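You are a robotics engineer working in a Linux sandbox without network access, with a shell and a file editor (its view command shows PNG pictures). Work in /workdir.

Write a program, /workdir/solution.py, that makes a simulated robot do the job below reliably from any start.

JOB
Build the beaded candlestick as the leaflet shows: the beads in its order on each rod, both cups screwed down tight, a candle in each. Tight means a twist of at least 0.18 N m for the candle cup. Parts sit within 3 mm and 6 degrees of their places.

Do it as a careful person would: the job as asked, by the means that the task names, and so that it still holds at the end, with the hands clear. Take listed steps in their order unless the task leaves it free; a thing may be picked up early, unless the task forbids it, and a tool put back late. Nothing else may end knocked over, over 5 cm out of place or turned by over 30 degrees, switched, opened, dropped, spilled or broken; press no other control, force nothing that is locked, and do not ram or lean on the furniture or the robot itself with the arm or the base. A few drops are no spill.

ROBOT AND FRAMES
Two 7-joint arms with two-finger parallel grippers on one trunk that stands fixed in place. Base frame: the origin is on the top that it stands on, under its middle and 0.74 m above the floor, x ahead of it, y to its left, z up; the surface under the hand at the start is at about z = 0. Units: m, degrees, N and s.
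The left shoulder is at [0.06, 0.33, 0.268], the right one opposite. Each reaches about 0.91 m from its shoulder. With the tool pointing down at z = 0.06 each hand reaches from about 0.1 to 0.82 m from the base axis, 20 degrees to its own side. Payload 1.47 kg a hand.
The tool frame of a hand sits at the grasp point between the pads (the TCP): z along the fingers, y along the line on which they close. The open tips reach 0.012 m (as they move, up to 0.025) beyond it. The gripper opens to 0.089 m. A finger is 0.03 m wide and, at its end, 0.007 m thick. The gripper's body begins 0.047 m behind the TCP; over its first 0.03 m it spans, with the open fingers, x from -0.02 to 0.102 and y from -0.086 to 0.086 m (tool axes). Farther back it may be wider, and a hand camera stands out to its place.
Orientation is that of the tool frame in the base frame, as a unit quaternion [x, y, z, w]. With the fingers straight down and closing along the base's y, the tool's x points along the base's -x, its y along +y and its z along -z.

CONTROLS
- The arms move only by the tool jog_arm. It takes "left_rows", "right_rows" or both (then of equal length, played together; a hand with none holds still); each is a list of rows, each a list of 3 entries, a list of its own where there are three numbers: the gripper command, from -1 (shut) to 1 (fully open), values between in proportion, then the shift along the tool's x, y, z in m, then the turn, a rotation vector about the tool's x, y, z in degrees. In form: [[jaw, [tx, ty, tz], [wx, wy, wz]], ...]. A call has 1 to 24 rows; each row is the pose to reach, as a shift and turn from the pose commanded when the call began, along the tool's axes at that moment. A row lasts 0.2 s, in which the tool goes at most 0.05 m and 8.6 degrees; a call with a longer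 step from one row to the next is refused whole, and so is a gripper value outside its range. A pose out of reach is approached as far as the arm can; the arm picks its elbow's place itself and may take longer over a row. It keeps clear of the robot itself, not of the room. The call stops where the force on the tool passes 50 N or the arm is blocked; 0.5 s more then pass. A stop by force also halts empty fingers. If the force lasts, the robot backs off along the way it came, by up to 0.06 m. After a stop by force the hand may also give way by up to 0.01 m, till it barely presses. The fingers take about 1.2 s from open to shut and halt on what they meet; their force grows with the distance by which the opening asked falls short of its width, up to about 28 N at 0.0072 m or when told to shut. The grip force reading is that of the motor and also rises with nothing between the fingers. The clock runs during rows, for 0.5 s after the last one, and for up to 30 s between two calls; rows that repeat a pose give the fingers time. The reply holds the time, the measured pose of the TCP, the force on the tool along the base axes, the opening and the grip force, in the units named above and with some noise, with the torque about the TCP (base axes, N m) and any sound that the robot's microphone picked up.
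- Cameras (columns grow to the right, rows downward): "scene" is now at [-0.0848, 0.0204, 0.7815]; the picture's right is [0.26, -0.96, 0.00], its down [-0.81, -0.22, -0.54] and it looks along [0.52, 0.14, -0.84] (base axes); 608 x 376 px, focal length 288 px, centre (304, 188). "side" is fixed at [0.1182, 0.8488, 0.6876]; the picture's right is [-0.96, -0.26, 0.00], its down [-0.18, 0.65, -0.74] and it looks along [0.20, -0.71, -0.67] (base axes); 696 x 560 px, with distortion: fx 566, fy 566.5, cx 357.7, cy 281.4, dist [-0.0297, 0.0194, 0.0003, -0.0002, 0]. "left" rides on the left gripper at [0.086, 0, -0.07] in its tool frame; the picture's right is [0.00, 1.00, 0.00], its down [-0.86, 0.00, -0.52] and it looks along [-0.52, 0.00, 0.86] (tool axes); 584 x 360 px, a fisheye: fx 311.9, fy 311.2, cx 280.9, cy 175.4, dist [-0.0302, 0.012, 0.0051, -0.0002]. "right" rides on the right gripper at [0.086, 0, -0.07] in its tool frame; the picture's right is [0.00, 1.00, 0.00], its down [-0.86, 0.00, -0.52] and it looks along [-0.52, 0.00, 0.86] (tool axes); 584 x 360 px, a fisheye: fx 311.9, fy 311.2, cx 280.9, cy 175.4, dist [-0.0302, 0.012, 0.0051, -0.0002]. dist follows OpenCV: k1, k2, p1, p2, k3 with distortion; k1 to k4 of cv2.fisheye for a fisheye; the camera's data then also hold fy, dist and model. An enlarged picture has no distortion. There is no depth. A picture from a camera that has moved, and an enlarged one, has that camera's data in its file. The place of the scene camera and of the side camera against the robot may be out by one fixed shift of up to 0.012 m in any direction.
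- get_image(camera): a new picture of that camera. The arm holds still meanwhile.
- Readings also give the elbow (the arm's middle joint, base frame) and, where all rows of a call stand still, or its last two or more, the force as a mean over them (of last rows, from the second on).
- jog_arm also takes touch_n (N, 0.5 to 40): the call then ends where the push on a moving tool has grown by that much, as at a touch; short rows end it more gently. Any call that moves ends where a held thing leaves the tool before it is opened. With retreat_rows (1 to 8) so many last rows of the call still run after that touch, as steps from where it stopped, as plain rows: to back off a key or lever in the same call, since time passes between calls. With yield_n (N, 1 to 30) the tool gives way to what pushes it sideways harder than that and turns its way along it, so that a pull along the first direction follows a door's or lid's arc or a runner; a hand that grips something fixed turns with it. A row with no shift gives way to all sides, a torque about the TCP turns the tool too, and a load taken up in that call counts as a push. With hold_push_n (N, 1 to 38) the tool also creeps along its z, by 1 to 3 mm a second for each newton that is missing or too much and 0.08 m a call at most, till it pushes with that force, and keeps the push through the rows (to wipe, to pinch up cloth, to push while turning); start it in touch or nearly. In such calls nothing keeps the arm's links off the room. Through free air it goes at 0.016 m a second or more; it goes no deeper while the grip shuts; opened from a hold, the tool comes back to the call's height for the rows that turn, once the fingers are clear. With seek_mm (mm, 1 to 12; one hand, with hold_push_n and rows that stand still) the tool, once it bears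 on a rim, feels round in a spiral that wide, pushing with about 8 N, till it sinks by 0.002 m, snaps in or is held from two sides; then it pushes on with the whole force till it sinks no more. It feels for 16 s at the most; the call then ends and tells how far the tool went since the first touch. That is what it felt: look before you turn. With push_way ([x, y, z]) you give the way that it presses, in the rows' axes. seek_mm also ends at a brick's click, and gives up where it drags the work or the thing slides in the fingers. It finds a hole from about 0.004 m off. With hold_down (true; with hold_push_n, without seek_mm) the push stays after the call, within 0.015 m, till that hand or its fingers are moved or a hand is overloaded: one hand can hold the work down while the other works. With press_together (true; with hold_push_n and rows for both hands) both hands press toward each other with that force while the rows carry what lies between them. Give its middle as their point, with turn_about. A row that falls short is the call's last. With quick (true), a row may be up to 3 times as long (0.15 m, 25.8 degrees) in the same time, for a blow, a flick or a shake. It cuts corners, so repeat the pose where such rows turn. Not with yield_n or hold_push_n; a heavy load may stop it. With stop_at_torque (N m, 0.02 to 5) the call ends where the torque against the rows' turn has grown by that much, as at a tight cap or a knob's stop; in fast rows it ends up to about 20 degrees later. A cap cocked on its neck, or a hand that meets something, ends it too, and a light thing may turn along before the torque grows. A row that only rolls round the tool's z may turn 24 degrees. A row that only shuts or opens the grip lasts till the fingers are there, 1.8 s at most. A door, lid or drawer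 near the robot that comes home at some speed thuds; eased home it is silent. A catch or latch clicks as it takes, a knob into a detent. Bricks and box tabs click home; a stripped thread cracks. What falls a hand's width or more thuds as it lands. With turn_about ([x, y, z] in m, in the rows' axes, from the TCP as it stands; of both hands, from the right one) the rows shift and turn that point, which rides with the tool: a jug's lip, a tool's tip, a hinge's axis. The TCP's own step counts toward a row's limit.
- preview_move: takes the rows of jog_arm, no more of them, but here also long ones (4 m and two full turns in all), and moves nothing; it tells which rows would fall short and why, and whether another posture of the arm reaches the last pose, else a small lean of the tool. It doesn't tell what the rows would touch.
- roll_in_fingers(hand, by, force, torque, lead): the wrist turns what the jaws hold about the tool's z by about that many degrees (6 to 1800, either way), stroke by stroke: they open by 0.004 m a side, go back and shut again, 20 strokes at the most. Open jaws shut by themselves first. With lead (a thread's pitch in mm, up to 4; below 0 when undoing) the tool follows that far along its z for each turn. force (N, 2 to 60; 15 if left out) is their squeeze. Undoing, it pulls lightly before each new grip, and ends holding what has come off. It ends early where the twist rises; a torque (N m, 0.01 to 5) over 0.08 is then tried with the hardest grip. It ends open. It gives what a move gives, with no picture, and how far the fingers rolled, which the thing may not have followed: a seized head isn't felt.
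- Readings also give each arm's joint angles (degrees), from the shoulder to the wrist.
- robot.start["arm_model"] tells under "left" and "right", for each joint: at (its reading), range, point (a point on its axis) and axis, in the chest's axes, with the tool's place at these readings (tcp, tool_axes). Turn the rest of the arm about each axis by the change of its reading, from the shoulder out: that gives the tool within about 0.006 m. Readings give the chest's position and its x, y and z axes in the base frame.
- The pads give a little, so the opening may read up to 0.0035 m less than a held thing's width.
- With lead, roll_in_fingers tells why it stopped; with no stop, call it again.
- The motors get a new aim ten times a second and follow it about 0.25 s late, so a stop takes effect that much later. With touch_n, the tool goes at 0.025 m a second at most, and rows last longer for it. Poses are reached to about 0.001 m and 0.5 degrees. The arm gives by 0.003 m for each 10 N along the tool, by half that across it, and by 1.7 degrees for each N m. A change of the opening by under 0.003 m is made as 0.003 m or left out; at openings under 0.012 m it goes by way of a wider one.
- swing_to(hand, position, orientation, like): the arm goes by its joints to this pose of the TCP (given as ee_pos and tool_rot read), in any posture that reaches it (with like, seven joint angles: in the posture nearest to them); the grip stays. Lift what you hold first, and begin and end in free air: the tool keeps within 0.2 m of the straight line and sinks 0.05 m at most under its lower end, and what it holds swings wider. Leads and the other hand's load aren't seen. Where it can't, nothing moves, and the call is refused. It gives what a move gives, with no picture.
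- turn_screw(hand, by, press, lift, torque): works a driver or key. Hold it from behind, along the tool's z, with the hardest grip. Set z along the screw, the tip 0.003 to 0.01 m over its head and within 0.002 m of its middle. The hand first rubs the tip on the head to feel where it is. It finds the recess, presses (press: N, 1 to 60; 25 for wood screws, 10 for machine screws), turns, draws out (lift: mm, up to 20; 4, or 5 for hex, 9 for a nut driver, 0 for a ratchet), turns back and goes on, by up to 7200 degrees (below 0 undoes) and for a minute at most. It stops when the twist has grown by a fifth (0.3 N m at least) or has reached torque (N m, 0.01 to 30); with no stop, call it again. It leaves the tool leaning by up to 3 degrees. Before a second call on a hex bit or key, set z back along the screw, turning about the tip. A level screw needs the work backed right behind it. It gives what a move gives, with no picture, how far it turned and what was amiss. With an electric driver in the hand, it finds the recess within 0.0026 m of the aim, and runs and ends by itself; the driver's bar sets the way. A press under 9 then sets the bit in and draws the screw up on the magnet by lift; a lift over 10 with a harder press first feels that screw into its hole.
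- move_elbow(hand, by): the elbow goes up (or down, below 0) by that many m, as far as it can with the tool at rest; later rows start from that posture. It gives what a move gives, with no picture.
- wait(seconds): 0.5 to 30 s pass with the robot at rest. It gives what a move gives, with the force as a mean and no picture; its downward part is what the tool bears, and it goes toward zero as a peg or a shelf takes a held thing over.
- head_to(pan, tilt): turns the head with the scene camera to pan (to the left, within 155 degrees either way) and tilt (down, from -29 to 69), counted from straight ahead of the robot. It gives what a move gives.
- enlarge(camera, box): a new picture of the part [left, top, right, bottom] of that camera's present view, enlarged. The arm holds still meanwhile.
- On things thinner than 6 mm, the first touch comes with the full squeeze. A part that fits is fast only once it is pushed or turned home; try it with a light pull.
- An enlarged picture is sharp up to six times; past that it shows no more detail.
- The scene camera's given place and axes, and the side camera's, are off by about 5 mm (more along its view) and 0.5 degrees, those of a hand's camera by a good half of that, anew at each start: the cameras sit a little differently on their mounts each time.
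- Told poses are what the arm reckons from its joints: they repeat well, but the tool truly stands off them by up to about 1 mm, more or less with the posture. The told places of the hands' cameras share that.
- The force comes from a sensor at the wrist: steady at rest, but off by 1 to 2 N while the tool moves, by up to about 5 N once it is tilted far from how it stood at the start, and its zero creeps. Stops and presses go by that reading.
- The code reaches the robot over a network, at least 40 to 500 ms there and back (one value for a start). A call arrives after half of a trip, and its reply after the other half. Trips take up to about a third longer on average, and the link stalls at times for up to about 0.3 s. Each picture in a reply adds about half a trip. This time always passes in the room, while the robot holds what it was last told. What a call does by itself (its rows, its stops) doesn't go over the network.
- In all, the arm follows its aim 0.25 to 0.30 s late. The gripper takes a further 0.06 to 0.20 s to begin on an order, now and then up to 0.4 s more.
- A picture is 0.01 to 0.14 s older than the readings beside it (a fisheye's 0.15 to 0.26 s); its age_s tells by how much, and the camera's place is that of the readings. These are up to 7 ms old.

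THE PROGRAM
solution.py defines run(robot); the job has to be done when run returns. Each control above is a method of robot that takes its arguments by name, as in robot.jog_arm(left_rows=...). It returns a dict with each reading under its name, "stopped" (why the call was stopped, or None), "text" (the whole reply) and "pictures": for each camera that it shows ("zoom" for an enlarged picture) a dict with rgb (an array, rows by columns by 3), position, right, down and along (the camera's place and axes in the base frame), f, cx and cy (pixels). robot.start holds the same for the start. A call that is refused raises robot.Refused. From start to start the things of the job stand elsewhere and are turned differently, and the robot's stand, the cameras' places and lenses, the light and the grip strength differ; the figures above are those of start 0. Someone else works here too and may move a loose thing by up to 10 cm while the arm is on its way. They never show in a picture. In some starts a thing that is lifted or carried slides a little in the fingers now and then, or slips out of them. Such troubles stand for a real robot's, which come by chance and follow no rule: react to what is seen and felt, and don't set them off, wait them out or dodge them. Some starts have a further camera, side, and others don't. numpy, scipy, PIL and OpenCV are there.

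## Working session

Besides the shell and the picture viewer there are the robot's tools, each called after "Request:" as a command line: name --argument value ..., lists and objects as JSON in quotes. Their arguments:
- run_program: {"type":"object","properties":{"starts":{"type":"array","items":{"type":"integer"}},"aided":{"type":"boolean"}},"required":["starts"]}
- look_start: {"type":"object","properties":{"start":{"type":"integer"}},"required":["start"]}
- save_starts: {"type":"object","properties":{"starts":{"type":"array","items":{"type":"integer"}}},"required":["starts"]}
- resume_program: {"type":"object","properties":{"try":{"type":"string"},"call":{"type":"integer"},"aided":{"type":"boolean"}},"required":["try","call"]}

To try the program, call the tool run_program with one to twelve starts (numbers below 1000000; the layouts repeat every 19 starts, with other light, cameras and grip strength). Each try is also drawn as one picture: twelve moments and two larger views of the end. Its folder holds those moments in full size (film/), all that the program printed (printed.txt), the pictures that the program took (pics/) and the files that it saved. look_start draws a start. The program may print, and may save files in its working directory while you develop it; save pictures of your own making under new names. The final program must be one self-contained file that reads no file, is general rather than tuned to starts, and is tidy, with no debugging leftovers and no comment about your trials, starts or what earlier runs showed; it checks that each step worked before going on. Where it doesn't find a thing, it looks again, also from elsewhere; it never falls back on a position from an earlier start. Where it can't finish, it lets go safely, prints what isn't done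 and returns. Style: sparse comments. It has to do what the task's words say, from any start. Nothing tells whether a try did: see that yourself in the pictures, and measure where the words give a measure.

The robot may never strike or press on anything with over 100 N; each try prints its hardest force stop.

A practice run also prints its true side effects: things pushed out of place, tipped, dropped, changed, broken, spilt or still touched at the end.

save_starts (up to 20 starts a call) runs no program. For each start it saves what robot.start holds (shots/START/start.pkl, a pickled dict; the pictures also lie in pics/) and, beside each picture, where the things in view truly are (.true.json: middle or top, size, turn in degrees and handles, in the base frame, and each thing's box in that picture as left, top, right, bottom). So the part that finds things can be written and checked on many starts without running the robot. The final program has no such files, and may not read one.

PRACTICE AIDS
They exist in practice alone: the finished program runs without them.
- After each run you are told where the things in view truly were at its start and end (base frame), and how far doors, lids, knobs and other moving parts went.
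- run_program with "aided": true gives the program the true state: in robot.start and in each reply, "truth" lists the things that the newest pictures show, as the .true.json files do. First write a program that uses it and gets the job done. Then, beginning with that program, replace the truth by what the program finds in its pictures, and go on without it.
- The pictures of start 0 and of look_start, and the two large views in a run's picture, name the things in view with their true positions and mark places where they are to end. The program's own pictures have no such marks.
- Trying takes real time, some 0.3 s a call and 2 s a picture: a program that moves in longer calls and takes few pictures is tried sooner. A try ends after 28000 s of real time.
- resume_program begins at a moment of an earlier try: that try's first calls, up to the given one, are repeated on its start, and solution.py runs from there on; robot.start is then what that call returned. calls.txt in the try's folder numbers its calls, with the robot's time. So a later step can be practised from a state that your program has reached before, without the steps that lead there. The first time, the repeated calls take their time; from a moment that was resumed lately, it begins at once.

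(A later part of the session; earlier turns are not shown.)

```bash
cd /workdir && sed -n 380,730p src/70_job.py
```

```text
            best = rough if rough and (not best or rough[0].cost < best[0].cost - 1.5) else best
        best = best or next(filter(None, (self.choose([part], None) for part in self.in_the_way(parts))), None)
        for part in parts:
            if not best or part is best[0].part and len(part.failed) > 2:
                self.shift_board(part)
        if not best:
            raise Lost(f"no {kind.name} can be gripped")
        grasp, down = best
        note("grasp", kind.name, down.hand, "at", grasp.part.at, grasp.part.axis, "cost %.2f" % grasp.cost, "z", grasp.R[:, 2], bool(grasp.style.placer))
        try:
            self.pick(grasp, down)
        except Trouble:
            grasp.part.failed.append((grasp.R, grasp.lift))
            raise
        if not grasp.style.placer:
            self.set_down(down.hand)
            raise Lost(f"a {grasp.part.kind.name} was moved to get at it")

    # putting parts on

    def aim_at(self, hand, rod, onto):
        """Looks at the rod's mouth and at the held part; returns how far above its nominal height the mouth is likely to be."""
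        stand, hold = self.world.stand, self.held[hand]
        shape, at = stand.landmark(rod)
        targets = at + shape.hull[::3] + 0.003 * unit(shape.hull[::3] * (1, 1, 0))
        tried, views, misses = [], [], 0
        while len(tried) < 5:
            low, before = (stand.top + 0.005 - stand.mouth(rod)[2]) * bool(views), hold.bottom
            tried.append(self.peek(hand, onto.high - np.outer((low, low / 2, -0.02), UP), onto.R, targets, tried))
            hold.at, hold.axis, share = locate_held(hold, tried[-1:])
            view = tried[-1].without(hold.at + 1.05 * (hold.hull - hold.at))
            seen = locate_upright(shape, views + [view], at, 0.009)
            note("aim", "hold", hold.at * 1000, hold.axis, "%.2f" % share, "mouth", seen.at, (seen.at - at) * 1000, "%.2f" % seen.share)
            if seen.share > 0.3:
                views, fit, misses = views + [view], seen, 0
                if len(views) > 1 and share > 0.25 and np.linalg.norm(hold.bottom - before) < 0.0012:
                    break
            elif (misses := misses + 1) > 1:
                raise Lost("the rod isn't where it was")
        if share < 0.25:
            raise Trouble(f"the {hold.kind.name} doesn't show well in the fingers")
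        stand.tips[rod][:2] = fit.at[:2]
        return 0.3 * (fit.at[2] - at[2])

    def put_on(self, hand, rod):
        rig, stand, hold = self.rig, self.world.stand, self.held[hand]
        kind = hold.kind
        self.park(other(hand))
        onto = Placer(stand, rod, self.spaces(), self.near()).plan(hand, hold)
        if not onto:
            hold.failures += 9
            raise Trouble(f"the {kind.name} can't go on as it is held")
        self.swing(hand, onto.q)
        higher = self.aim_at(hand, rod, onto)
        if angle_between(onto.R @ hold.axis, UP) > 15:
            raise Trouble(f"the {kind.name} has turned in the fingers")
        R, placer = turn_between(onto.R @ hold.axis, UP) @ onto.R, Placer(stand, rod, self.spaces(), self.near())
        self.travel(onto, placer.tcp(hold, R, placer.mouth[2] + np.array([0.02, 0.03, 0.045])), R)
        lowest = placer.lowest(hand, hold, rig.joints(hand), R, (rig.aim[hand][0] + R @ hold.bottom)[2])
        if lowest is None:
            raise Trouble(f"the {kind.name} can't be lowered as it is held")
        self.thread(hand, placer, R, lowest, higher)
        stand.stacks[rod].append(kind)
        self.let_go(hand)
        self.confirm(hand, rod)

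    def thread(self, hand, placer, R, lowest, higher):
        """Feels the held part into the mouth below it and lowers it."""
        rig, hold = self.rig, self.held[hand]
        kind, top, trim = hold.kind, placer.mouth[2], higher * UP
        entered = 0.0018 if kind is CUP else 0.0045
        deep_enough = max(entered, top - placer.heights(kind)[0] - 0.006)

        def lower(z, **options):
            stop = rig.line(hand, placer.tcp(hold, R, z) + trim, R, **options)
            self.check_hold(hand)
            p, turned = rig.pose(hand)
            off = placer.mouth + higher * UP - (p + turned @ hold.bottom)
            if stop == FELL_SHORT and off[2] < deep_enough:
                hold.barred.append(R)
                raise Trouble(f"the arm can't bring the {kind.name} down")
            return stop, off

        trim[:2] += lower(top + 0.009, speed=0.05, touch_n=5)[1][:2]
        free = rig.force(hand)
        for force in (4.5, 4.5, 7) if kind is CUP else (7, 10, 13):
            stop, off = lower(max(top - 0.008, lowest), speed=0.01, touch_n=force)
            push, touch, sight = rig.force(hand) - free, rig.pose(hand)[0], unit(hold.at - MOUNT_AT)
            note("enter", bool(stop), off * 1000, push)
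            if off[2] > entered:
                break
            if off[2] < -0.001 and (R @ sight)[2] < -0.4:
                # An early touch shows that the part is farther along the camera's sight than was thought.
                farther = sight * off[2] / (R @ sight)[2]
                hold.at, hold.taken = hold.at + farther, (hold.taken[0] + farther, hold.taken[1])
            else:
                # Leaning on the mouth's chamfer tells which way its middle lies.
                lower(top - off[2] - 0.003, speed=0.01)
                note("lean", rig.force(hand) - free)
                trim[:2] += np.clip(0.0006 * (rig.force(hand) - free)[:2], -0.001, 0.001)
            if kind is CUP and self.thread_takes(hand, touch, free):
                break
            rig.line(hand, touch + 0.005 * UP, R)
            lower(top + 0.004, speed=0.05)
        else:
            raise Trouble(f"the {kind.name} didn't go on")
        if kind is CUP:
            return
        for _ in range(3):
            if np.linalg.norm(push[:2]) > 1.2:
                trim[:2] += 0.0007 * unit(push[:2])
            stop, off = lower(lowest, touch_n=6)
            push = rig.force(hand) - free
            note("lower", bool(stop), off * 1000, push, "fall %.3f" % (top + higher - off[2] - placer.seat))
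            if not stop or top - off[2] < lowest + 0.005:
                break
        if off[2] < deep_enough:
            raise Trouble(f"the {kind.name} stuck near the mouth")

    def thread_takes(self, hand, touch, free):
        """Turns the held cup a little under a push; a light pull then tells whether it is on the thread."""
        rig, R, turn = self.rig, self.rig.aim[hand][1], about(2, -0.07)
        turned = touch + (R - turn @ R) @ self.held[hand].at
        rig.line(hand, touch - 0.003 * UP, speed=0.01)
        for rise in (-0.003, 0.0025):
            rig.line(hand, turned + rise * UP, turn @ R, speed=0.01)
        pull = free[2] - rig.force(hand)[2]
        note("pull", pull)
        rig.line(hand, turned)
        return pull > 2

    def confirm(self, hand, rod):
        """Sees that the newest part sits on its rod; in doubt, looks from other sides and for the base."""
        stand, (p, R), views = self.world.stand, self.rig.aim[hand], []
        for attempt in range(8):
            if attempt == 5:
                self.survey()
            part = stand.parts(rod)[-1]
            targets = part.at + part.kind.hull[::5]
            with suppress(Trouble):
                if attempt < 2:
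                    views.append(self.peek(hand, p + np.outer((0, 0.03), UP), R, targets, views))
                else:
                    views = [self.side_view(hand, part.at, 120 * attempt)]
                if sits_at(part, views):
                    return
        raise Lost(f"the {stand.stacks[rod].pop().name} didn't stay on")

    def recover(self, trouble, attempt):
        note("TROUBLE", trouble)
        lost = isinstance(trouble, Lost) or attempt % 3 == 2
        for hand in HANDS:
            try:
                self.rise(hand)
                self.check_hold(hand)
            except Lost:
                lost = True
        for hand, hold in self.held.items():
            if hold:
                hold.failures += 1
                if hold.failures > 3:
                    self.set_down(hand)
                    lost = True
        if lost:
            self.survey()

    def persist(self, step):
        """Runs a step till it works, looking again after each trouble."""
        for attempt in range(15):
            try:
                return step()
            except Trouble as trouble:
                reason = trouble
            with suppress(Trouble):
                self.recover(reason, attempt)
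        raise reason

    def add(self, rod):
        """Brings the next part of the leaflet onto a rod."""
        stack = self.world.stand.stacks[rod]
        kind, count = (LEAFLET_ORDER[rod] + (CANDLE,))[len(stack)], len(stack)

        def step():
            for hand, hold in self.held.items():
                if hold and hold.kind is not kind:
                    self.set_down(hand)
                    raise Lost("a part was put down")
            if len(stack) == count:
                if not any(self.held.values()):
                    self.fetch(kind, rod)
                self.put_on(next(hand for hand in HANDS if self.held[hand]), rod)
            if kind is CUP:
                self.tighten(rod)

        self.persist(step)

    # screwing the cups down

    def plan_screwing(self, rod):
        """The approaches of the hand that turns the cup and of the one that holds the base down."""
        stand, shut = self.world.stand, hand_boxes(0)
        cup, plate, rise = stand.parts(rod)[-1], stand.plate, stand.top + 0.025
        low, boxes = cup.at + 0.024 * UP, hand_boxes(2 * CUP.radius + 0.012)
        sweep = as_balls(low + circles([(0.085, 0.076), (0.04, 0.06), (0.04, 0.12)], 16)[0], 0.035)
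        things, corners, presses = self.world.things(), box_corners(shut)[:16], []
        spots = list(product((-0.012, 0, 0.012), (0.028, -0.028))) + list(product((0.081, -0.081), (0.018, 0, -0.018)))
        for (x, y), yaw, tilt, roll in product(spots, range(0, 360, 30), (30, 42, 54), range(0, 360, 90)):
            R = tool_down(math.degrees(plate.yaw) + yaw, tilt) @ about(2, math.radians(roll))
            tips = corners @ R.T
            p = plate.world((x, y), plate.top) - tips[tips[:, 2] < tips[:, 2].min() + 0.002].mean(0)
            presses.append((p, R))
        space = self.space("left", np.vstack([things, sweep]), np.zeros((0, 4)))
        p, R = (np.array(column) for column in zip(*presses))
        gap = np.min([space.hand_gap(p + 0.012 * UP - back * R[:, :, 2], R, shut, 0.01) for back in (0, 0.03, 0.07, 0.12)], 0)
        presses = [presses[i] for i in np.argsort(-gap)[:(gap > 0.008).sum()]]
        best, best_cost = None, np.inf
        for hand, space in list(self.spaces().items())[:2]:
            overs = [approach(space, low, tool_down(yaw), 0.07 * UP, boxes, self.rig.joints(hand)) for yaw in range(0, 360, 30)]
            overs = [over._replace(cost=over.cost + 0.3 * abs(over.q[6])) for over in overs if over]
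            if not overs:
                continue
            over, helper = min(overs, key=lambda over: over.cost), other(hand)
            arm = whole_arm_balls(hand, over.q, 0.04) + (0, 0, 0, 0.015)
            space, found = self.space(helper, things, np.vstack([arm, arm - (0, 0, 0.07, 0), sweep])), 0
            for p, R in presses:
                high = p + 0.012 * UP - 0.16 * R[:, 2]
                if found < 12 and space.hand_gap(np.linspace(p + 0.012 * UP, high, 6), R, shut, 0.01).min() > 0.008:
                    press = approach(space, p, R, high - p, shut, self.rig.joints(helper))
                    found += bool(press)
                    if press and over.cost + press.cost < best_cost:
                        best, best_cost = (over, press), over.cost + press.cost
        if not best:
            raise Trouble("the hands can't both get at the candlestick")
        return best

    def twist(self, hand):
        """Turns the cup on with the hardest grip, in small steps, and returns the greatest twist that it stood."""
        rig = self.rig
        opening = rig.opening[hand]
        if abs(rig.grip(hand, 0) - 2 * CUP.radius) > 0.003:
            rig.grip(hand, opening)
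            raise Lost("the cup isn't between the fingers")
        before, twists = rig.twist(hand), [0.0]
        while len(twists) < 18 and twists[-1] < ASKED_TWIST:
            rig.call("jog_arm", **{hand + "_rows": [[-1, [0, 0, 0], [0, 0, 0.7]]] * 2})
            twists.append(rig.twist(hand) - before)
        note("twist", np.round(twists, 2))
        rig.grip(hand, opening)
        rig.aim[hand] = rig.pose(hand)
        return max(twists)

    def screw(self, hand, rod):
        """Rolls the cup down its thread till it is tight."""
        rig, stand = self.rig, self.world.stand
        for _ in range(8):
            reply = rig.call("roll_in_fingers", hand=hand, by=1080, lead=1, torque=ASKED_TWIST, force=15)
            rig.aim[hand], rig.opening[hand] = rig.pose(hand), rig.width(hand)
            stand.turned[rod] += abs(reply.get("fingers rolled", 0))
            note("rolled", reply.get("fingers rolled"), stand.turned[rod], reply["stopped"], rig.pose(hand)[0], rig.force(other(hand)))
            if reply["stopped"] and self.twist(hand) > TIGHT_TWIST:
                stand.tight[rod] = True
                return
            if stand.turned[rod] > 2 * THREAD_DEGREES:
                break
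        raise Trouble("the cup didn't get tight")

    def find_cup(self, views, rod):
        """The fit of the cup on a rod, however far down its thread it is."""
        at = self.world.stand.parts(rod)[-1].at
        return max((locate_upright(CUP, views, at + lift * UP, 0.009) for lift in (0, -0.0025, 0.0025)), key=lambda fit: fit.share)

    def tighten(self, rod):
        rig, stand = self.rig, self.world.stand
        over, press = self.plan_screwing(rod)
        hand, helper = over.hand, press.hand
        note("screw", hand, np.degrees(over.q), "press", press.low, press.R[:, 2], np.degrees(press.q))
        self.park(helper)
        rig.grip(hand, 2 * CUP.radius + 0.012)
        self.swing(hand, over.q)
        cup, views = stand.parts(rod)[-1], []
        for _ in range(2):
            views.append(self.peek(hand, over.low + np.outer((0.05, 0.08), UP), over.R, cup.at + CUP.hull[::5], views))
        fit = self.find_cup(views, rod)
        note("cup", (fit.at - cup.at) * 1000, "%.2f" % fit.share)
        if fit.share < 0.3:
            raise Lost("the cup isn't where it was")
        stand.tips[rod][:2] = fit.at[:2]
        self.travel(over, [over.low + fit.at - cup.at + 0.05 * UP], over.R)
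        rig.grip(helper, 0)
        self.swing(helper, press.q)
        try:
            self.feel_along(helper, [press.low + 0.012 * UP], press.R)
            if not rig.line(helper, press.low - 0.006 * UP, speed=0.01, touch_n=3):
                raise Lost("the base isn't under the finger")
            rig.call("jog_arm", **{helper + "_rows": [[-1, [0, 0, 0], [0, 0, 0]]] * 8},
                     hold_push_n=15, hold_down=True, push_way=(-press.R[2]).tolist())
            rig.aim[helper] = rig.pose(helper)
            note("pressing", rig.pose(helper)[0] - press.low, rig.force(helper))
            last = locate_upright(CUP, [rig.look(hand, fit.at + 1.3 * CUP.hull)], fit.at, 0.004)
            note("cup again", (last.at - fit.at) * 1000, "%.2f" % last.share)
            self.feel_along(hand, [over.low + (last.at if last.share > 0.3 else fit.at) - cup.at], over.R)
            self.screw(hand, rod)
        finally:
            rig.line(hand, rig.aim[hand][0] + 0.04 * UP, touch_n=12)
            rig.line(helper, rig.aim[helper][0] + 0.012 * UP)
            rig.line(helper, press.high, press.R, touch_n=12)
            self.rise(helper)

    def build(self):
        self.world = World(self.read_room())
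        with suppress(Trouble):
            self.park("right")
            self.measure_wall()
        self.persist(self.survey)
        for step in range(len(LEAFLET_ORDER[TALL])):
            for rod in (TALL, SHORT):
                if step < len(LEAFLET_ORDER[rod]):
                    self.add(rod)
        for rod in (SHORT, TALL):
            self.add(rod)

    def finish(self):
        for hand in HANDS:
            with suppress(Trouble):
                self.rise(hand)
                if self.held[hand]:
                    self.set_down(hand)
                self.park(hand)

    def report(self):
        for rod, name in enumerate(ROD_NAMES):
            stand = self.world.stand if self.world else Stand()
            missing = [kind.name for kind in (LEAFLET_ORDER[rod] + (CANDLE,))[len(stand.stacks[rod]):]]
            if CUP in stand.stacks[rod] and not stand.tight[rod]:
                missing.insert(0, "tightening the cup")
            print(f"{name} rod: " + ("not done: " + ", ".join(missing) if missing else "done"))


def run(robot):
    job = Job(robot)
    try:
        job.build()
    except Trouble as trouble:
        print("Stopped:", trouble)
    if job.world:
        job.finish()
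    job.report()
```

```bash
cd /workdir && cat src/40_shapes.py src/45_find.py
```

```text
# ---------------------------------------------------------------- shapes

def circles(rings, count):
    """Points round the z axis for each (radius, height), and their directions."""
    angle = (np.arange(count) + 0.5) * 2 * np.pi / count
    r, z = np.reshape(rings, (-1, 2)).T[:, :, None]
    c, s = np.cos(angle) + 0 * r, np.sin(angle) + 0 * r
    return np.stack([r * c, r * s, z + 0 * c], -1).reshape(-1, 3), np.stack([-s, c, 0 * c], -1).reshape(-1, 3)


class Shape:
    """A turned thing. Each list holds (radius, height) in mm from its middle: the outer wall as convex pieces
    from the bottom up, the inner wall from the top down, and the edges that show as rings."""

    POINTS = 64

    def __init__(self, pieces, inner, rims, goes_on=False):
        self.goes_on = goes_on
        self.pieces = [0.001 * np.array(piece, float) for piece in pieces]
        self.rims = 0.001 * np.array(rims, float)
        self.outer = np.vstack(self.pieces)
        self.radius, (self.bottom, self.top) = self.outer[:, 0].max(), self.outer[[0, -1], 1]
        self.size = np.linalg.norm(self.outer, axis=1).max()
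        self.solid = np.zeros((1200, 300), np.uint8)
        profile = np.vstack([self.outer, 0.001 * np.array(inner, float)])
        cv2.fillPoly(self.solid, [np.round(self.cell(*profile.T)).astype(np.int32)], 1)
        self.solid = cv2.erode(self.solid, np.ones((3, 3), np.uint8))
        self.tables, self.hull = {}, circles(self.outer, 16)[0]
        wall = np.vstack([(0, self.bottom), self.outer, (0, self.top)])
        run = np.r_[0, np.cumsum(np.linalg.norm(np.diff(wall, axis=0), axis=1))]
        rings = np.stack([np.interp(np.arange(0.002, run[-1], 0.004), run, v) for v in wall.T], 1)
        self.skin = np.vstack([circles(ring, int(ring[0] * 2 * np.pi / 0.005) + 1)[0] for ring in rings])

    @staticmethod
    def cell(r, z):
        return np.stack([r * 1e4, z * 1e4 + 600], -1)

    def seen_from(self, eye):
        """Evenly spread points and directions of the edges that show from a place, and their whole length."""
        sight = frame_on(unit(eye))

        def flat(points):
            c = (points - eye) @ sight
            return c[:, :2] * np.linalg.norm(eye) / -c[:, 2:]

        points, ways = [], []
        for piece in self.pieces:
            cloud = circles(piece, 72)[0]
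            loop = cloud[cv2.convexHull(np.float32(flat(cloud)), returnPoints=False).ravel()]
            loop = np.vstack([loop, loop[:1]])
            run = np.r_[0, np.cumsum(np.linalg.norm(np.diff(flat(loop), axis=0), axis=1))]
            line = np.stack([np.interp(np.arange(0, run[-1], 0.0007), run, v) for v in loop.T], 1)
            points.append(line)
            ways.append(unit(np.roll(line, -1, 0) - np.roll(line, 1, 0)))
        for rim in self.rims:
            ring, way = circles(rim, int(rim[0] * 2 * np.pi / 0.0007) + 4)
            apart = np.linalg.norm(flat(ring)[:, None] - flat(np.vstack(points)), axis=2).min(1) > 0.0007
            points.append(ring[apart])
            ways.append(way[apart])
        points, ways = np.vstack(points), np.vstack(ways)
        ray = points[:, None] + unit(eye - points)[:, None] * np.geomspace(0.0006, 2 * self.size, 30)[:, None]
        shown = ~sample(self.solid, self.cell(np.hypot(ray[..., 0], ray[..., 1]), ray[..., 2]), True).any(1)
        shown &= ~(self.goes_on & (points[:, 2] < self.bottom + 1e-5))
        points, ways = points[shown], ways[shown]
        run = np.cumsum(np.linalg.norm(flat(points + 0.0007 * ways) - flat(points), axis=1))
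        pick = np.searchsorted(run, (np.arange(self.POINTS) + 0.5) * run[-1] / self.POINTS)
        return points[pick], ways[pick], run[-1]

    def edges(self, view, at, axis):
        """Points, directions and whole length of the edges in a view, for one or many poses."""
        sight = view.at - at
        distance = min((0.12, 0.2, 0.4), key=lambda d: abs(d - np.linalg.norm(sight.reshape(-1, 3)[0])))
        if distance not in self.tables:
            table = [self.seen_from(distance * np.array([math.sin(e), 0, math.cos(e)]))
                     for e in np.radians(np.arange(1.5, 180, 3))]
            self.tables[distance] = [np.array(column) for column in zip(*table)]
        row = np.degrees(np.arccos(np.clip((unit(sight) * axis).sum(-1), -1, 1))) // 3
        y = unit(np.cross(axis, sight + 1e-7))
        R = np.stack(np.broadcast_arrays(np.cross(y, axis), y, axis), -2)
        points, ways, length = (column[np.minimum(row, 59).astype(int)] for column in self.tables[distance])
        return at[..., None, :] + points @ R, ways @ R, length

    def outline(self, view, at, R):
        return self.edges(view, at, R[:, 2])[:2]

    def depth_below(self, axis):
        """How far the lowest point lies under the middle."""
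        up = axis[..., 2:]
        return (self.outer[:, 0] * np.sqrt(np.maximum(1 - up ** 2, 0)) - self.outer[:, 1] * up).max(-1)


class Kind(Shape):
    """A sort of part: how many there are, and the ranges of its brightness, redness, yellowness and goldness."""

    def __init__(self, name, count, colour, *profile):
        super().__init__(*profile)
        self.name, self.count, self.colour = name, count, np.array(colour, np.float32)
        self.height, self.is_bead = -2 * self.bottom, name.endswith("bead")


def bead(radius, height, bulge, shoulder):
    t, end = np.sin(np.linspace(-np.pi / 2, np.pi / 2, 15)), height / 2
    hole = [(4.55, end), (3.45, end - 1.1), (3.45, 1.1 - end), (4.55, -end)]
    return [np.stack([radius - bulge * t ** 2 - shoulder * t ** 8, t * end], 1)], hole, hole


ANY = (-9, 9)
BRASS = [ANY, (-0.15, 0.6), ANY, (0.45, 9)]
SPACER = Kind("spacer bead", 4, [(-9, -0.5), (-0.25, 0.35), (-9, 0.35), ANY], *bead(9.45, 12, 1.0, 0.3))
ROUND = Kind("round bead", 3, [ANY, (-9, -0.3), ANY, ANY], *bead(13.75, 24, 4.6, 1.0))
DISC = Kind("disc bead", 3, [(-0.4, 9), (-0.2, 0.2), (-9, 0.2), ANY], *bead(12.9, 12, 2.15, 0.65))
BARREL = Kind("barrel bead", 2, [ANY, (0.38, 9), (0.5, 9), ANY], *bead(11.9, 28, 2.5, 0.3))
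SMALL = Kind("small bead", 2, [ANY, (0.5, 9), ANY, (-9, -0.4)], *bead(11.35, 19, 3.2, 0.8))
DISH = Kind("dish", 2, BRASS, [[(9, -5), (24, -1), (27.5, 5)]], [(25.9, 5), (23, 0), (3.55, 0), (3.55, -5)],
            [(27.5, 5), (25.9, 5), (23, 0), (3.55, 0), (3.55, -5), (9, -5)])
CUP = Kind("cup", 2, BRASS, [[(9, -17.6), (9, -8.3)], [(9, -8.3), (13.35, -3.6), (13.35, 17.6)]],
           [(12.1, 17.6), (11, 16.2), (11, -2.6), (0, -2.6), (0, -8), (3, -8), (3, -17.6)],
           [(13.35, 17.6), (12.1, 17.6), (11, 16.2), (11, -2.6), (13.35, -3.6), (9, -17.6), (3, -17.6)])
CANDLE = Kind("candle", 2, [ANY, (-0.15, 0.38), ANY, (0.27, 0.5)],
              [[(10.5, -37.5), (10.5, 30), (2, 37.5)], [(0.6, 37.5), (0.6, 43.5)]], [(0, 43.5), (0, -37.5)],
              [(10.5, -37.5)])
KINDS = (ROUND, SMALL, BARREL, SPACER, DISC, DISH, CUP, CANDLE)
ROD_ENDS = [Shape([[(2.87, -bare), (2.87, -1.4), (1.95, 0)]], [(0, 0), (0, -bare)], [(1.95, 0), (2.87, -1.4)], goes_on=True)
            for bare in (22, 11, 6)]


# ---------------------------------------------------------------- finding things

BOARD_HALF, BOARD_TOP = (0.095, 0.13), 0.009
PLATE_HALF, PLATE_TOP = (0.09, 0.0375), 0.014
CELL = 0.0025
TABLE = np.moveaxis(np.mgrid[0.02:0.62:CELL, -0.5:0.74:CELL, 0:1][..., 0], 0, -1)


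def grid(span, step):
    """Level shifts up to a span."""
    count = int(span / step)
    return step * np.mgrid[-count:count + 1, -count:count + 1, 0:1].reshape(3, -1).T


def wall_place(views, across, along, axis):
    """Where the grey top gives way to a warmer wall, or None."""
    points = np.zeros((len(across), len(along), 3))
    points[..., axis], points[..., 1 - axis] = across[:, None], along
    values = np.hstack([np.where(v.shows(points), v.tones(points, 1.0)[..., 1:].sum(-1), np.nan) for v in views])
    known = np.isfinite(values).sum(1) > 8
    if known.sum() < 24:
        return None
    rise = np.convolve(np.nanmedian(values[known], 1), np.repeat([1, -1], 10) / 10, "valid")
    return across[known][rise.argmax() + 10] if rise.max() > 0.03 else None


def side_wall(views):
    return wall_place(views, np.arange(-0.38, -0.68, -0.002), np.arange(0.2, 0.55, 0.004), 1)


def back_wall(views, side):
    return wall_place(views, np.arange(0.5, 0.86, 0.002), np.r_[side + 0.05:side + 0.36:0.004, 0.56:0.72:0.004], 0)


def find_leaflet(views, near, span, step):
    """The middle and yaw of the leaflet's front edge, by the paper being brighter than what lies round it."""
    side, rise = np.array([0, Room.LEAFLET_HALF, 0]), 0.6 * Room.LEAFLET_RISE
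    points, ways = segments(np.array([(side + rise, side), (side, -side), (-side, rise - side)]), 0.012)
    inward = 0.8 * step * np.cross(unit(np.cross(rise, side)), ways)
    shifts = np.mgrid[-span[0]:span[0]:step, -span[1]:span[1]:step, 0:1].reshape(3, -1).T
    views = [view for view in views if view.shows(near + points).any()]
    found = []
    for yaw in np.radians(np.arange(-8, 8.1, 1.0)):
        pairs = near + shifts[:, None, None] + np.array([points + inward, points - inward]) @ about(2, yaw).T
        total, seen = 0.0, 8
        for view in views:
            shown, bright = view.shows(pairs).all(1), view.tones(pairs, 1.5)[..., 0]
            total, seen = total + (shown * np.tanh(5 * (bright[:, 0] - bright[:, 1]))).sum(1), seen + shown.sum(1)
        score = total / seen - 1.2 * np.linalg.norm(shifts, axis=1) - 0.3 * abs(yaw)
        found.append((score.max(), near + shifts[score.argmax()], yaw))
    return max(found, key=lambda guess: guess[0])[1:]


def level_map(views, z, value):
    """The mean over the views of value(view, points) on the table's grid at heights z, and how many views show each cell."""
    points = TABLE + np.multiply.outer(z + 0 * TABLE[..., 0], UP)
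    total, seen = np.zeros(TABLE.shape[:2], complex), np.zeros(TABLE.shape[:2])
    for view in views:
        shown = view.shows(points)
        if shown.any():
            total[shown] += value(view, points[shown])
            seen += shown
    return total / np.maximum(seen, 1), seen


def slab_guesses(views, half, top, taken, count):
    """The best places for a flat box's outline, by edges that don't belong to the slabs already taken."""
    def lines(view, points):
        blur = view.blur_for(view.at * (1, 1, 0), 0.001)
        strengths = [view.edge(*view.normals(points, about(2, a)[:, 0]), blur) for a in np.arange(4) * np.pi / 4]
        field = np.dot(np.transpose(strengths), (1, 1j, -1, -1j))
        return field / (np.abs(field) + 0.06)

    field, _ = level_map(views, top, lines)
    for slab in taken:
        field[slab.outside(TABLE) < 0.006] = 0
    reach = int(np.hypot(*half) / CELL) + 2
    yaws, scores = np.radians(np.arange(-90, 90, 2.0)), []
    for yaw in yaws:
        points, ways = Slab((0, 0), yaw, half, top).rim(CELL / 2)
        kernel = np.zeros((2 * reach + 1,) * 2, np.float32)
        np.add.at(kernel, tuple(np.round(points[:, :2] / CELL).astype(int).T + reach), np.round((ways @ about(2, yaw))[:, 0] ** 2) * 2 - 1)
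        scores.append(cv2.filter2D(np.float32((field * np.exp(-2j * yaw)).real), -1, kernel / len(points), borderType=cv2.BORDER_CONSTANT))
    scores, slabs = np.array(scores), []
    for _ in range(count):
        k, i, j = np.unravel_index(scores.argmax(), scores.shape)
        slabs.append(fit_slab(views, Slab(TABLE[i, j, :2], yaws[k], half, top), (0.003, 0.002, 0.0012)))
        slabs[-1].score = scores[k, i, j]
        scores[:, slabs[-1].outside(TABLE) < 0.6 * min(half)] = 0
    return slabs


def fit_slab(views, slab, reaches):
    points, ways = Slab((0, 0), 0, slab.half, slab.top).rim(0.004)

    def outline(view, at, R):
        rim = at + points @ R.T
        facing = (np.cross(ways, UP) @ R.T * (view.at - rim)).sum(1) > 0
        return rim - np.outer(facing, slab.top * UP), ways @ R.T

    fit = Fit(views, outline, np.r_[slab.middle, 0], about(2, slab.yaw), (0.004, 0.004, 1e-4, 1e-4, 1e-4, 0.04),
              reaches, (0.0005, 0.001))
    return Slab(fit.at[:2], math.atan2(fit.R[1, 0], fit.R[0, 0]), slab.half, slab.top)


def ground(slabs, points):
    """The height of what lies under the points."""
    return np.max([0 * points[..., 0]] + [slab.top * (slab.outside(points) < 0) for slab in slabs], 0)


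def directions(tilts, step):
    """Unit vectors at the given tilts from the vertical, about a step apart (degrees)."""
    found = []
    for tilt in np.radians(tilts):
        yaws = np.linspace(0, 2 * np.pi, max(round(360 * math.sin(tilt) / step), 1), endpoint=False)
        found.append(about(2, yaws) @ (math.sin(tilt), 0, math.cos(tilt)))
    return np.vstack(found)


def likely_axes(kind):
    if kind.is_bead:
        axes = directions((0, 45, 90), 40)
        return axes[(axes[:, 2] > 0.1) | (axes[:, 1] > -0.01)]
    return {DISH: directions((0, 24, 180), 18), CUP: directions((0, 90, 180), 24), CANDLE: directions((0, 90), 10)}[kind]


def all_axes(kind):
    if kind.is_bead:
        axes = directions(np.arange(0, 91, 18), 20)
        return axes[(axes[:, 2] > 0.1) | (axes[:, 1] > -0.01)]
    if kind is DISH:
        return directions((0, 10, 20, 30, 160, 180), 11)
    return directions((0, 20, 65, 78, 90, 102, 115, 180), 14) if kind is CUP else directions((0, 8, 80, 90, 100), 8)


def resting_height(kind, slabs, at, axis):
    skin = kind.skin @ frame_on(axis).T
    skin = skin[skin[:, 2] < skin[:, 2].min() + 0.014]
    lowest = skin[skin[:, 2].argmin()] * (1, 1, 0) - kind.depth_below(axis) * UP
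    skin = np.vstack([lowest, skin[::len(skin) // 60 + 1]])
    return (ground(slabs, at[..., None, :] + skin) - skin[:, 2]).max(-1)


def colour_match(kind, view, points, leeway=0.0):
    tone = view.tones(points, 2.2) - view.grey
    tone = np.concatenate([tone, tone[..., 2:] - tone[..., 1:2]], -1)
    inside = np.minimum(tone - kind.colour[:, 0], kind.colour[:, 1] - tone) / (0.3, 0.1, 0.1, 0.08)
    return np.clip(inside.min(-1) + 0.5 + leeway, 0, 1)


def colour_share(kind, views, at, axis, near):
    """How much of a part's body has its kind's colour; near views get leeway for the hand's shadow."""
    heights = np.linspace(kind.bottom, -kind.bottom, 7)[1:-1]
    radii = 0.72 * np.interp(heights, *kind.outer.T[::-1])
    points = at + circles(np.column_stack([radii, heights]), 10)[0] @ frame_on(axis).T
    return (sum((colour_match(kind, view, points, 1.0 * near) * view.shows(points)).sum() for view in views)
            / (sum(view.shows(points).sum() for view in views) + 5))


def pose_scores(shape, views, at, axes, size):
    """For n poses, the length of outline that lies on edges less that which doesn't, and the share that does."""
    total, found, seen = np.zeros((3, len(at)))
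    for view in views:
        half = np.array(view.rgb.shape[1::-1]) / 2
        rows = np.flatnonzero((np.abs(view.project(at) - half) < 1.12 * half).all(1))
        for part in np.array_split(rows, len(rows) // 3000 + 1) if len(rows) else ():
            points, ways, length = shape.edges(view, at[part], axes[part])
            uv, normal = view.normals(points, ways)
            strength, shown = view.edge(uv, normal, view.blur_for(at[part[0]], size)), sample(view.open, uv, True)
            support = (shown * strength / (strength + 0.15)).mean(-1)
            total[part] += length * (support - 0.25 * shown.mean(-1))
            found[part] += support
            seen[part] += shown.mean(-1)
    return total / (seen + 0.5), found / (seen + 0.15)


class Part:
    def __init__(self, kind, at, axis, edges=0.0, colour=0.0):
        self.kind, self.at, self.axis, self.edges, self.colour = kind, at, axis, edges, colour
        self.balls = as_balls(at + kind.skin @ frame_on(axis).T, 0.0005)
        self.failed, self.seen_closely = [], False

    @property
    def score(self):
        return self.edges * min(self.colour / 0.5, 1) ** 0.7

    def reluctance(self, grasp):
        """What a grasp costs for being in doubt, or like those that failed."""
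        return 0.3 * (not self.seen_closely) + sum(
            0.4 + (np.trace(grasp.R.T @ R) > 2.7) * (1 + (unit(grasp.lift) @ unit(lift) > 0.97)) for R, lift in self.failed)


def locate(kind, views, slabs, at, axes, span, near=False):
    """The part that rests near a place, upright or with its axis near one of the given ones."""
    views = [view for view in views if view.shows(at + kind.hull).any()] or views[:1]
    step, slack, height_error = (0.0013, (0.0003, 0.001), 0.0012) if near else (0.0018, (0.0007, 0.004), 0.001)
    shifts, axes = grid(span, step), np.vstack([UP, axes[axes[:, 2] < 0.999]])
    places = np.array([(at + shifts) * (1, 1, 0) + np.outer(resting_height(kind, slabs, at + shifts, axis), UP) for axis in axes])
    coarse, _ = pose_scores(kind, views, places.reshape(-1, 3), np.repeat(axes, len(shifts), 0), step / 2)
    coarse, fits = coarse.reshape(len(axes), -1), []
    for tried in range(min(5 if near else 4, len(axes))):
        k = coarse.max(1).argmax() if tried else 0
        fit = Fit(views, kind.outline, places[k, coarse[k].argmax()], frame_on(axes[k]),
                  [0.003, 0.003, height_error] + [0.2 if tried else 0.002] * 3, (0.002, 0.0014, 0.001, 0.0007, 0.0005)[:4 + near], slack)
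        length = np.mean([kind.edges(view, fit.at, fit.R[:, 2])[2] for view, _ in fit.shifts])
        steady = not tried or not 0.25 < abs(fit.R[2, 2]) < (0.995 if kind is CUP else 2)
        fits.append((length * (fit.share - 0.25 - (0 if steady else 0.04 if near or kind is DISH else 0.1)), fit))
        alike = axes @ axes[k]
        coarse[(np.abs(alike) if kind.is_bead else alike) > (0.97 if kind is DISH or not tried else 0.9)] = -1
    fit = max(fits, key=lambda pair: pair[0])[1]
    axis = fit.R[:, 2]
    if abs(axis[2]) > math.cos(math.radians(9 if kind.is_bead else 3)):
        axis = UP * (1 if kind.is_bead else np.sign(axis[2]))
    shown = max(view.shows(kind.outline(view, fit.at, fit.R)[0]).mean() for view in views)
    return Part(kind, fit.at, axis, fit.share * min(shown + 0.2, 1), colour_share(kind, views, fit.at, axis, near))


def settled(part, slabs, at):
    """The part at a place, but at its resting height where that is near."""
    rest = resting_height(part.kind, slabs, at, part.axis)
    return Part(part.kind, np.r_[at[:2], rest if abs(rest - at[2]) < 0.003 else at[2]], part.axis, part.edges, part.colour)


def nearby_axes(kind, axis):
    if kind.is_bead or kind is CUP:
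        return all_axes(kind)
    axes = directions((0, 12, 24) if kind is DISH else (0, 7, 14), 10) @ frame_on(axis).T
    return axes if kind is DISH else np.vstack([axes, -axes])


def candidates(kind, views, slabs, free):
    """Possible parts of a kind on the free cells of the table's grid, the most likely first."""
    cells, places, axes, cues = [], [], [], {}
    for axis in likely_axes(kind):
        level = 0.01 if kind.is_bead else round(float(kind.depth_below(axis)), 2)
        if level not in cues:
            cue, _ = level_map(views, ground(slabs, TABLE) + level, lambda view, points: colour_match(kind, view, points))
            cues[level] = cv2.GaussianBlur(cue.real, (0, 0), 0.3 * kind.radius / CELL)
        cue = cues[level] * free
        spots = (cue > 0.22) & (cue > 0.6 * cv2.dilate(cue, np.ones((9, 9))))
        at = TABLE[spots] + np.multiply.outer(ground(slabs, TABLE[spots]) + kind.depth_below(axis), UP)
        cells.append(cue[spots])
        places.append(at)
        axes.append(axis + 0 * at)
    cues, places, axes = (np.concatenate(values) for values in (cells, places, axes))
    length, share = pose_scores(kind, views, places, axes, 0.0012)
    score = (length + 0.02) * share * np.minimum(cues, 0.6)
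    while len(score) and score.max() > 0:
        best = score.argmax()
        yield locate(kind, views, slabs, places[best], nearby_axes(kind, axes[best]), 0.004 if kind.is_bead else 0.0075)
        score[np.linalg.norm((places - places[best])[:, :2], axis=1) < 1.1 * kind.radius] = 0


def overlap(a, b):
    """Whether two parts would take up the same room."""
    cores = [part.at + np.linspace(-1, 1, 7)[:, None] * part.axis * max(part.kind.height / 2 - 0.008, 0) for part in (a, b)]
    apart = np.linalg.norm((cores[0][:, None] - cores[1])[..., :2], axis=2).min()
    return apart < 0.65 * (a.kind.radius + b.kind.radius)


def find_parts(views, slabs, free, wanted, vacant):
    """Up to the wanted number of each kind, the surest first; those that a close look didn't find count for less."""
    def busy(view, points):
        xx, _, yy = view.filtered(contrast, view.blur_for(view.at * (1, 1, 0), 0.0012), view.project(points)).T
        return (xx + yy) / (xx + yy + 0.15 ** 2)

    edges, _ = level_map(views, ground(slabs, TABLE) + 0.01, busy)
    guesses = []
    for kind, count in wanted.items():
        near_edges = cv2.GaussianBlur(edges.real, (0, 0), 0.7 * kind.radius / CELL) > 0.08
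        sure = []
        for tried, part in enumerate(candidates(kind, views, slabs, free & near_edges) if count else ()):
            part.edges *= 0.7 ** sum(gone.kind is kind and overlap(gone, part) for gone in vacant)
            guesses.append(part)
            if part.score > 0.55 and not any(overlap(part, known) for known in sure):
                sure.append(part)
            if tried >= count + (1 if len(sure) >= count else 11):
                break
        for part in sure if len(sure) <= count else ():
            free = free & (np.linalg.norm((TABLE - part.at)[..., :2], axis=-1) > kind.radius)
    parts = []
    for part in sorted(guesses, key=lambda part: -part.score):
        if (part.score > 0.2 and sum(p.kind is part.kind for p in parts) < wanted[part.kind]
                and not any(overlap(part, p) for p in parts)):
            parts.append(settled(part, slabs, part.at))
    return parts


def table_tone(views):
    """The bare table's brightness and colour cast in one camera's pictures."""
    points = TABLE[20:180:4, ::4]
    tone = np.vstack([view.tones(points, 1.5)[view.shows(points)] for view in views])
    tone = tone[tone[:, 0] <= max(5.45, np.median(tone[:, 0]))]
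    return np.median(tone[tone[:, 2] <= np.median(tone[:, 2])], 0)


def locate_closely(part, views, slabs):
    """The part as near views show it; where they don't at first, the search is widened."""
    kind = part.kind
    seen = locate(kind, views, slabs, part.at, all_axes(kind), 0.006, near=True)
    if seen.score > 0.5 and np.linalg.norm(seen.at - part.at) < 0.005:
        return seen
    rough = locate(kind, views, slabs, part.at, likely_axes(kind), 0.02)
    again = [locate(kind, views, slabs, guess.at, all_axes(kind), 0.004, near=True) for guess in (seen, rough)]
    return max([seen] + again, key=lambda guess: guess.score)


def locate_held(hold, views):
    """Where a held part sits in the fingers, and the share of its outline found. A bead is too small to show its distance."""
    kind, views, (at, axis) = hold.kind, [view.in_hand() for view in views], hold.taken
    sight = unit(at - MOUNT_AT)
    frame = np.stack([np.cross((0, 1, 0), sight), (0, 1, 0), sight], 1)
    across, along = np.mgrid[-0.012:0.0121:0.0005, -0.008:0.0081:0.004].reshape(2, -1)
    places = at + np.outer(across, frame[:, 0]) + np.outer(along, sight)
    sideways = (0, -5, 5, -10, 10, -15, 15) if kind.is_bead else (0,)
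    axes = np.array([about(1, math.radians(a)) @ unit(axis + (0, math.radians(b), 0))
                     for b, a in product(sideways, (0, *range(-45, 46, 5)))])
    doubt = np.minimum(angle_between(axes, axis) / hold.play, 4) / 20
    support = pose_scores(kind, views, np.tile(places, (len(axes), 1)), np.repeat(axes, len(places), 0), 0.0004)[1]
    support, fits = support.reshape(len(axes), -1) - 6 * np.abs(across) - 6 * np.abs(along), []
    for k in (0, *np.argsort(doubt / 3 - support.max(1))[:6]):
        i = support[k].argmax()
        fit = Fit(views, kind.outline, places[i], frame_on(axes[k]), (0.001, 0.0005, 1e-5, 0.02, 0.02, 0.02),
                  (0.001, 0.0006, 0.0004, 0.0003), (1e-5, 0.002), frame)
        farther = 0 if kind.is_bead else 0.65 * (along[i] + fit.shifts[0][1] @ sight)
        fits.append((fit.share - doubt[k] - 8 * abs(across[i]), fit.at + (farther - along[i]) * sight, fit.R[:, 2], fit.share))
    best = max(fits, key=lambda fit: fit[0])
    note("held", "across %.1f along %.1f turn %.0f" % (1000 * (best[1] - at) @ frame[:, 0], 1000 * (best[1] - at) @ sight, angle_between(best[2], axis)), "%.2f vs %.2f" % (best[3], fits[0][3]))
    return max(fits, key=lambda fit: fit[0])[1:]


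def locate_upright(shape, views, at, span):
    """The fit of an upright shape near a place."""
    shifts, fits = grid(span, 0.0005), []
    support = pose_scores(shape, views, at + shifts, UP + 0 * shifts, 0.0003)[1] - 4 * np.linalg.norm(shifts, axis=1)
    for _ in range(4):
        shift = shifts[support.argmax()]
        fits.append(Fit(views, shape.outline, at + shift, np.eye(3), (0.002, 0.002, 0.0008, 0.01, 0.01, 0.01),
                        (0.0009, 0.0006, 0.0004, 0.0003), (0.0001, 0.0005)))
        support[np.linalg.norm(shifts - shift, axis=1) < 0.0008] = -1
    return max(fits, key=lambda fit: fit.share - 4 * np.linalg.norm(fit.at - at))


def sits_at(part, views):
    """Whether an upright part shows near its place. Brass mirrors too much to be told by its colour."""
    fit = locate_upright(part.kind, views, part.at, 0.007)
    colour = 1 if part.kind in (DISH, CUP) else colour_share(part.kind, views, fit.at, UP, True)
    note("confirm", (fit.at - part.at) * 1000, "%.2f %.2f" % (fit.share, colour))
    return fit.share > 0.28 and fit.share * colour > 0.15
```

```bash
cd /workdir && cat dev/t44.py dev/t45.py dev/lg.sh dev/common.py dev/e.py dev/rec.py; ls runs | tail -20
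```

```text
from wj import *
import os
rows=[]
for run in sorted(os.listdir('/workdir/runs')):
    if run[:3] not in sys.argv[1:] or not os.path.exists(f'/workdir/runs/{run}/calls.pkl'): continue
    for i,(n,k,r) in enumerate(calls(run)):
        if n=='swing_to' and 'left_ee_pos' in r:
            h=k['hand']; q=np.radians([k['like'],r[h+'_joint angles']]); e=link_frames(h,q)[0][2]
            rows.append((run,i,h,np.degrees(q[0]),np.degrees(q[1]),e[0],e[1]))
pickle.dump(rows,open('/tmp/sw.pkl','wb'))
d=np.array([np.linalg.norm(r[5]-r[6]) for r in rows]); print(len(rows),np.percentile(d,[50,90,99]))
for r,x in zip(rows,d):
    if x>0.025: print(r[0],r[1],r[2],r[3].round(),r[4].round(),r[5].round(2),r[6].round(2))
q2=np.array([r[3][1] for r in rows])
for lo in range(-68,-50,3): m=(q2>=lo)&(q2<lo+3); print(lo,m.sum(),(d[m]>.025).sum())
from wj import *
# first right-arm park: route elbows
for s in range(19):
    run=f'025_start{s}' if s>=10 else f'015_start{s}'
    f=Fake(); f.start=calls(run)[0][2]; j=Job(f)
    if s>=10: room=job_at(run,999).world.room
    else: room=load_world(s).room
    room.side_wall+=0.012
    j.world=World(room); out=[]
    def swing(hand,q):
        sp=j.space(hand,np.vstack([j.world.things(),j.world.headroom()])); r=joint_route(sp,j.rig.joints(hand),q,j.boxes(hand),j.rig.rng)
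        if r is None: out.append('none'); raise Trouble()
        out.append([link_frames(hand,x)[0][2][0].round(2).tolist() for x in r])
    j.swing=swing
    t0=time.time()
    try: j.park('right')
    except Trouble as e: out.append('FAIL')
    print(s,'%.1f wall %.3f'%(time.time()-t0,room.side_wall),out)
#!/usr/bin/env python3
import sys,re
run=sys.argv[1]; a=int(sys.argv[2]) if len(sys.argv)>2 else 0; b=int(sys.argv[3]) if len(sys.argv)>3 else 99999; pat=sys.argv[4] if len(sys.argv)>4 else ''
def short(m):
    x=float(m.group(0)); return ('%.1f'%x if abs(x)>=1.5 else '%.3f'%x).rstrip('0').rstrip('.').replace('0.','.',1) if abs(x)<1 else '%.1f'%x
for l in open(f'/workdir/runs/{run}/log.txt'):
    m=re.match(r'\[(\d+) ',l)
    if m and not a<=int(m.group(1))<=b or not re.search(pat,l): continue
    l=re.sub(r'-?\d+\.\d{3,}',short,l.rstrip()).replace(' bead',''); l=re.sub(' +',' ',l).replace('[ ','[').replace(' ]',']')
    print(re.sub(r'^\[(\d+) \d+s\]',r'\1',l)[:220])
_run=run
_enl=Rig.enlarge
def _enlarge(self,camera,box):
    v=_enl(self,camera,box); v.index=REC.n; v.offset=self.offset[camera]; v.hidden=None; return v
Rig.enlarge=_enlarge
_wo=View.without
def _without(self,local):
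    v=_wo(self,local); v.hidden=local; return v
View.without=_without
CAP=open('cap.pkl','wb')
def _enc(a):
    if isinstance(a,View): return ('View',a.index,a.offset,a.grey,a.hidden)
    if isinstance(a,Kind): return ('Kind',a.name)
    if isinstance(a,Shape): return ('Rod',ROD_ENDS.index(a))
    if isinstance(a,(Part,Hold,Slab,Room)): return (type(a).__name__,{k:_enc(b) for k,b in a.__dict__.items() if k not in('balls','failed')})
    if isinstance(a,list): return [_enc(b) for b in a]
    return a
def _cap(name):
    f=globals()[name]
    def g(*a,**k):
        pickle.dump((name,REC.n,_enc(list(a)),k),CAP); CAP.flush(); return f(*a,**k)
    globals()[name]=g
for _n in('locate_closely','locate_held','locate_upright'): _cap(_n)
_read=World.read
def _wread(self,views,held):
    pickle.dump(('read',REC.n,_enc([self.room,views,held,[list(s) for s in self.stand.stacks],list(self.stand.tight)]),{}),CAP)
    _read(self,views,held)
    pickle.dump(('world',REC.n,_enc([self.room,self.boards,list(self.stand.tips),self.parts]),{}),CAP); CAP.flush()
    note('survey tips',self.stand.tips,len(self.parts),'weak',[(p.kind.name,p.at.round(3).tolist(),round(float(p.score),2)) for p in self.parts if p.score<0.4])
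World.read=_wread
def run(robot):
    global REC
    REC=Rec(robot)
    try: _run(REC)
    except Exception:
        note(traceback.format_exc()); print(traceback.format_exc()[-600:])
    note('END t',REC.last_t); print('calls',REC.n,'t',REC.last_t,'real %.0f'%(time.time()-REC.t0))


# ---- dev recorder
import pickle, time, sys, traceback
class Rec:
    def __init__(s,robot):
        s.robot=robot; s.start=robot.start; s.Refused=robot.Refused; s.f=open('calls.pkl','wb'); s.n=0; s.last_t=0; s.txt=open('log.txt','w'); s.t0=time.time()
        s.dump('start',{},robot.start)
    def dump(s,name,k,r):
        r=dict(r); r['pictures']={c:{a:(cv2.imencode('.webp',b[...,::-1],[cv2.IMWRITE_WEBP_QUALITY,97])[1].tobytes() if a=='rgb' else b) for a,b in p.items()} for c,p in r.get('pictures',{}).items()}
        pickle.dump((name,k,r),s.f); s.f.flush()
    def __getattr__(s,name):
        def f(**k):
            s.n+=1
            try: r=getattr(s.robot,name)(**k)
            except s.Refused as e:
                s.dump(name,k,{'refused':str(e)}); note('REFUSED',name,e); raise
            s.dump(name,k,r); s.last_t=r.get('t',s.last_t)
            if r.get('stopped') and 'as was asked' not in r['stopped']: note('stopped',name,r['stopped'][:95])
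            if r.get('truth'): s.truth=r['truth']
            for l in r['text'].split('\n'):
                if any(w in l for w in('sound','leant','hear','left the','thud','crack','click')): note('TEXT',l[:200])
            return r
        return f
REC=None
def note(*a):
    if REC: print('[%d %.0fs]'%(REC.n,time.time()-REC.t0),*a,file=REC.txt,flush=True)
    else: print(*a)
np.set_printoptions(precision=4,suppress=True,linewidth=200)
025_start18
026_start10
026_start14
026_start15
026_start16
026_start17
026_start18
026_start4
026_start5
027_start0
028_start24
028_start25
028_start26
028_start27
028_start29
028_start30
028_start31
028_start32
028_start33
029_start33
```

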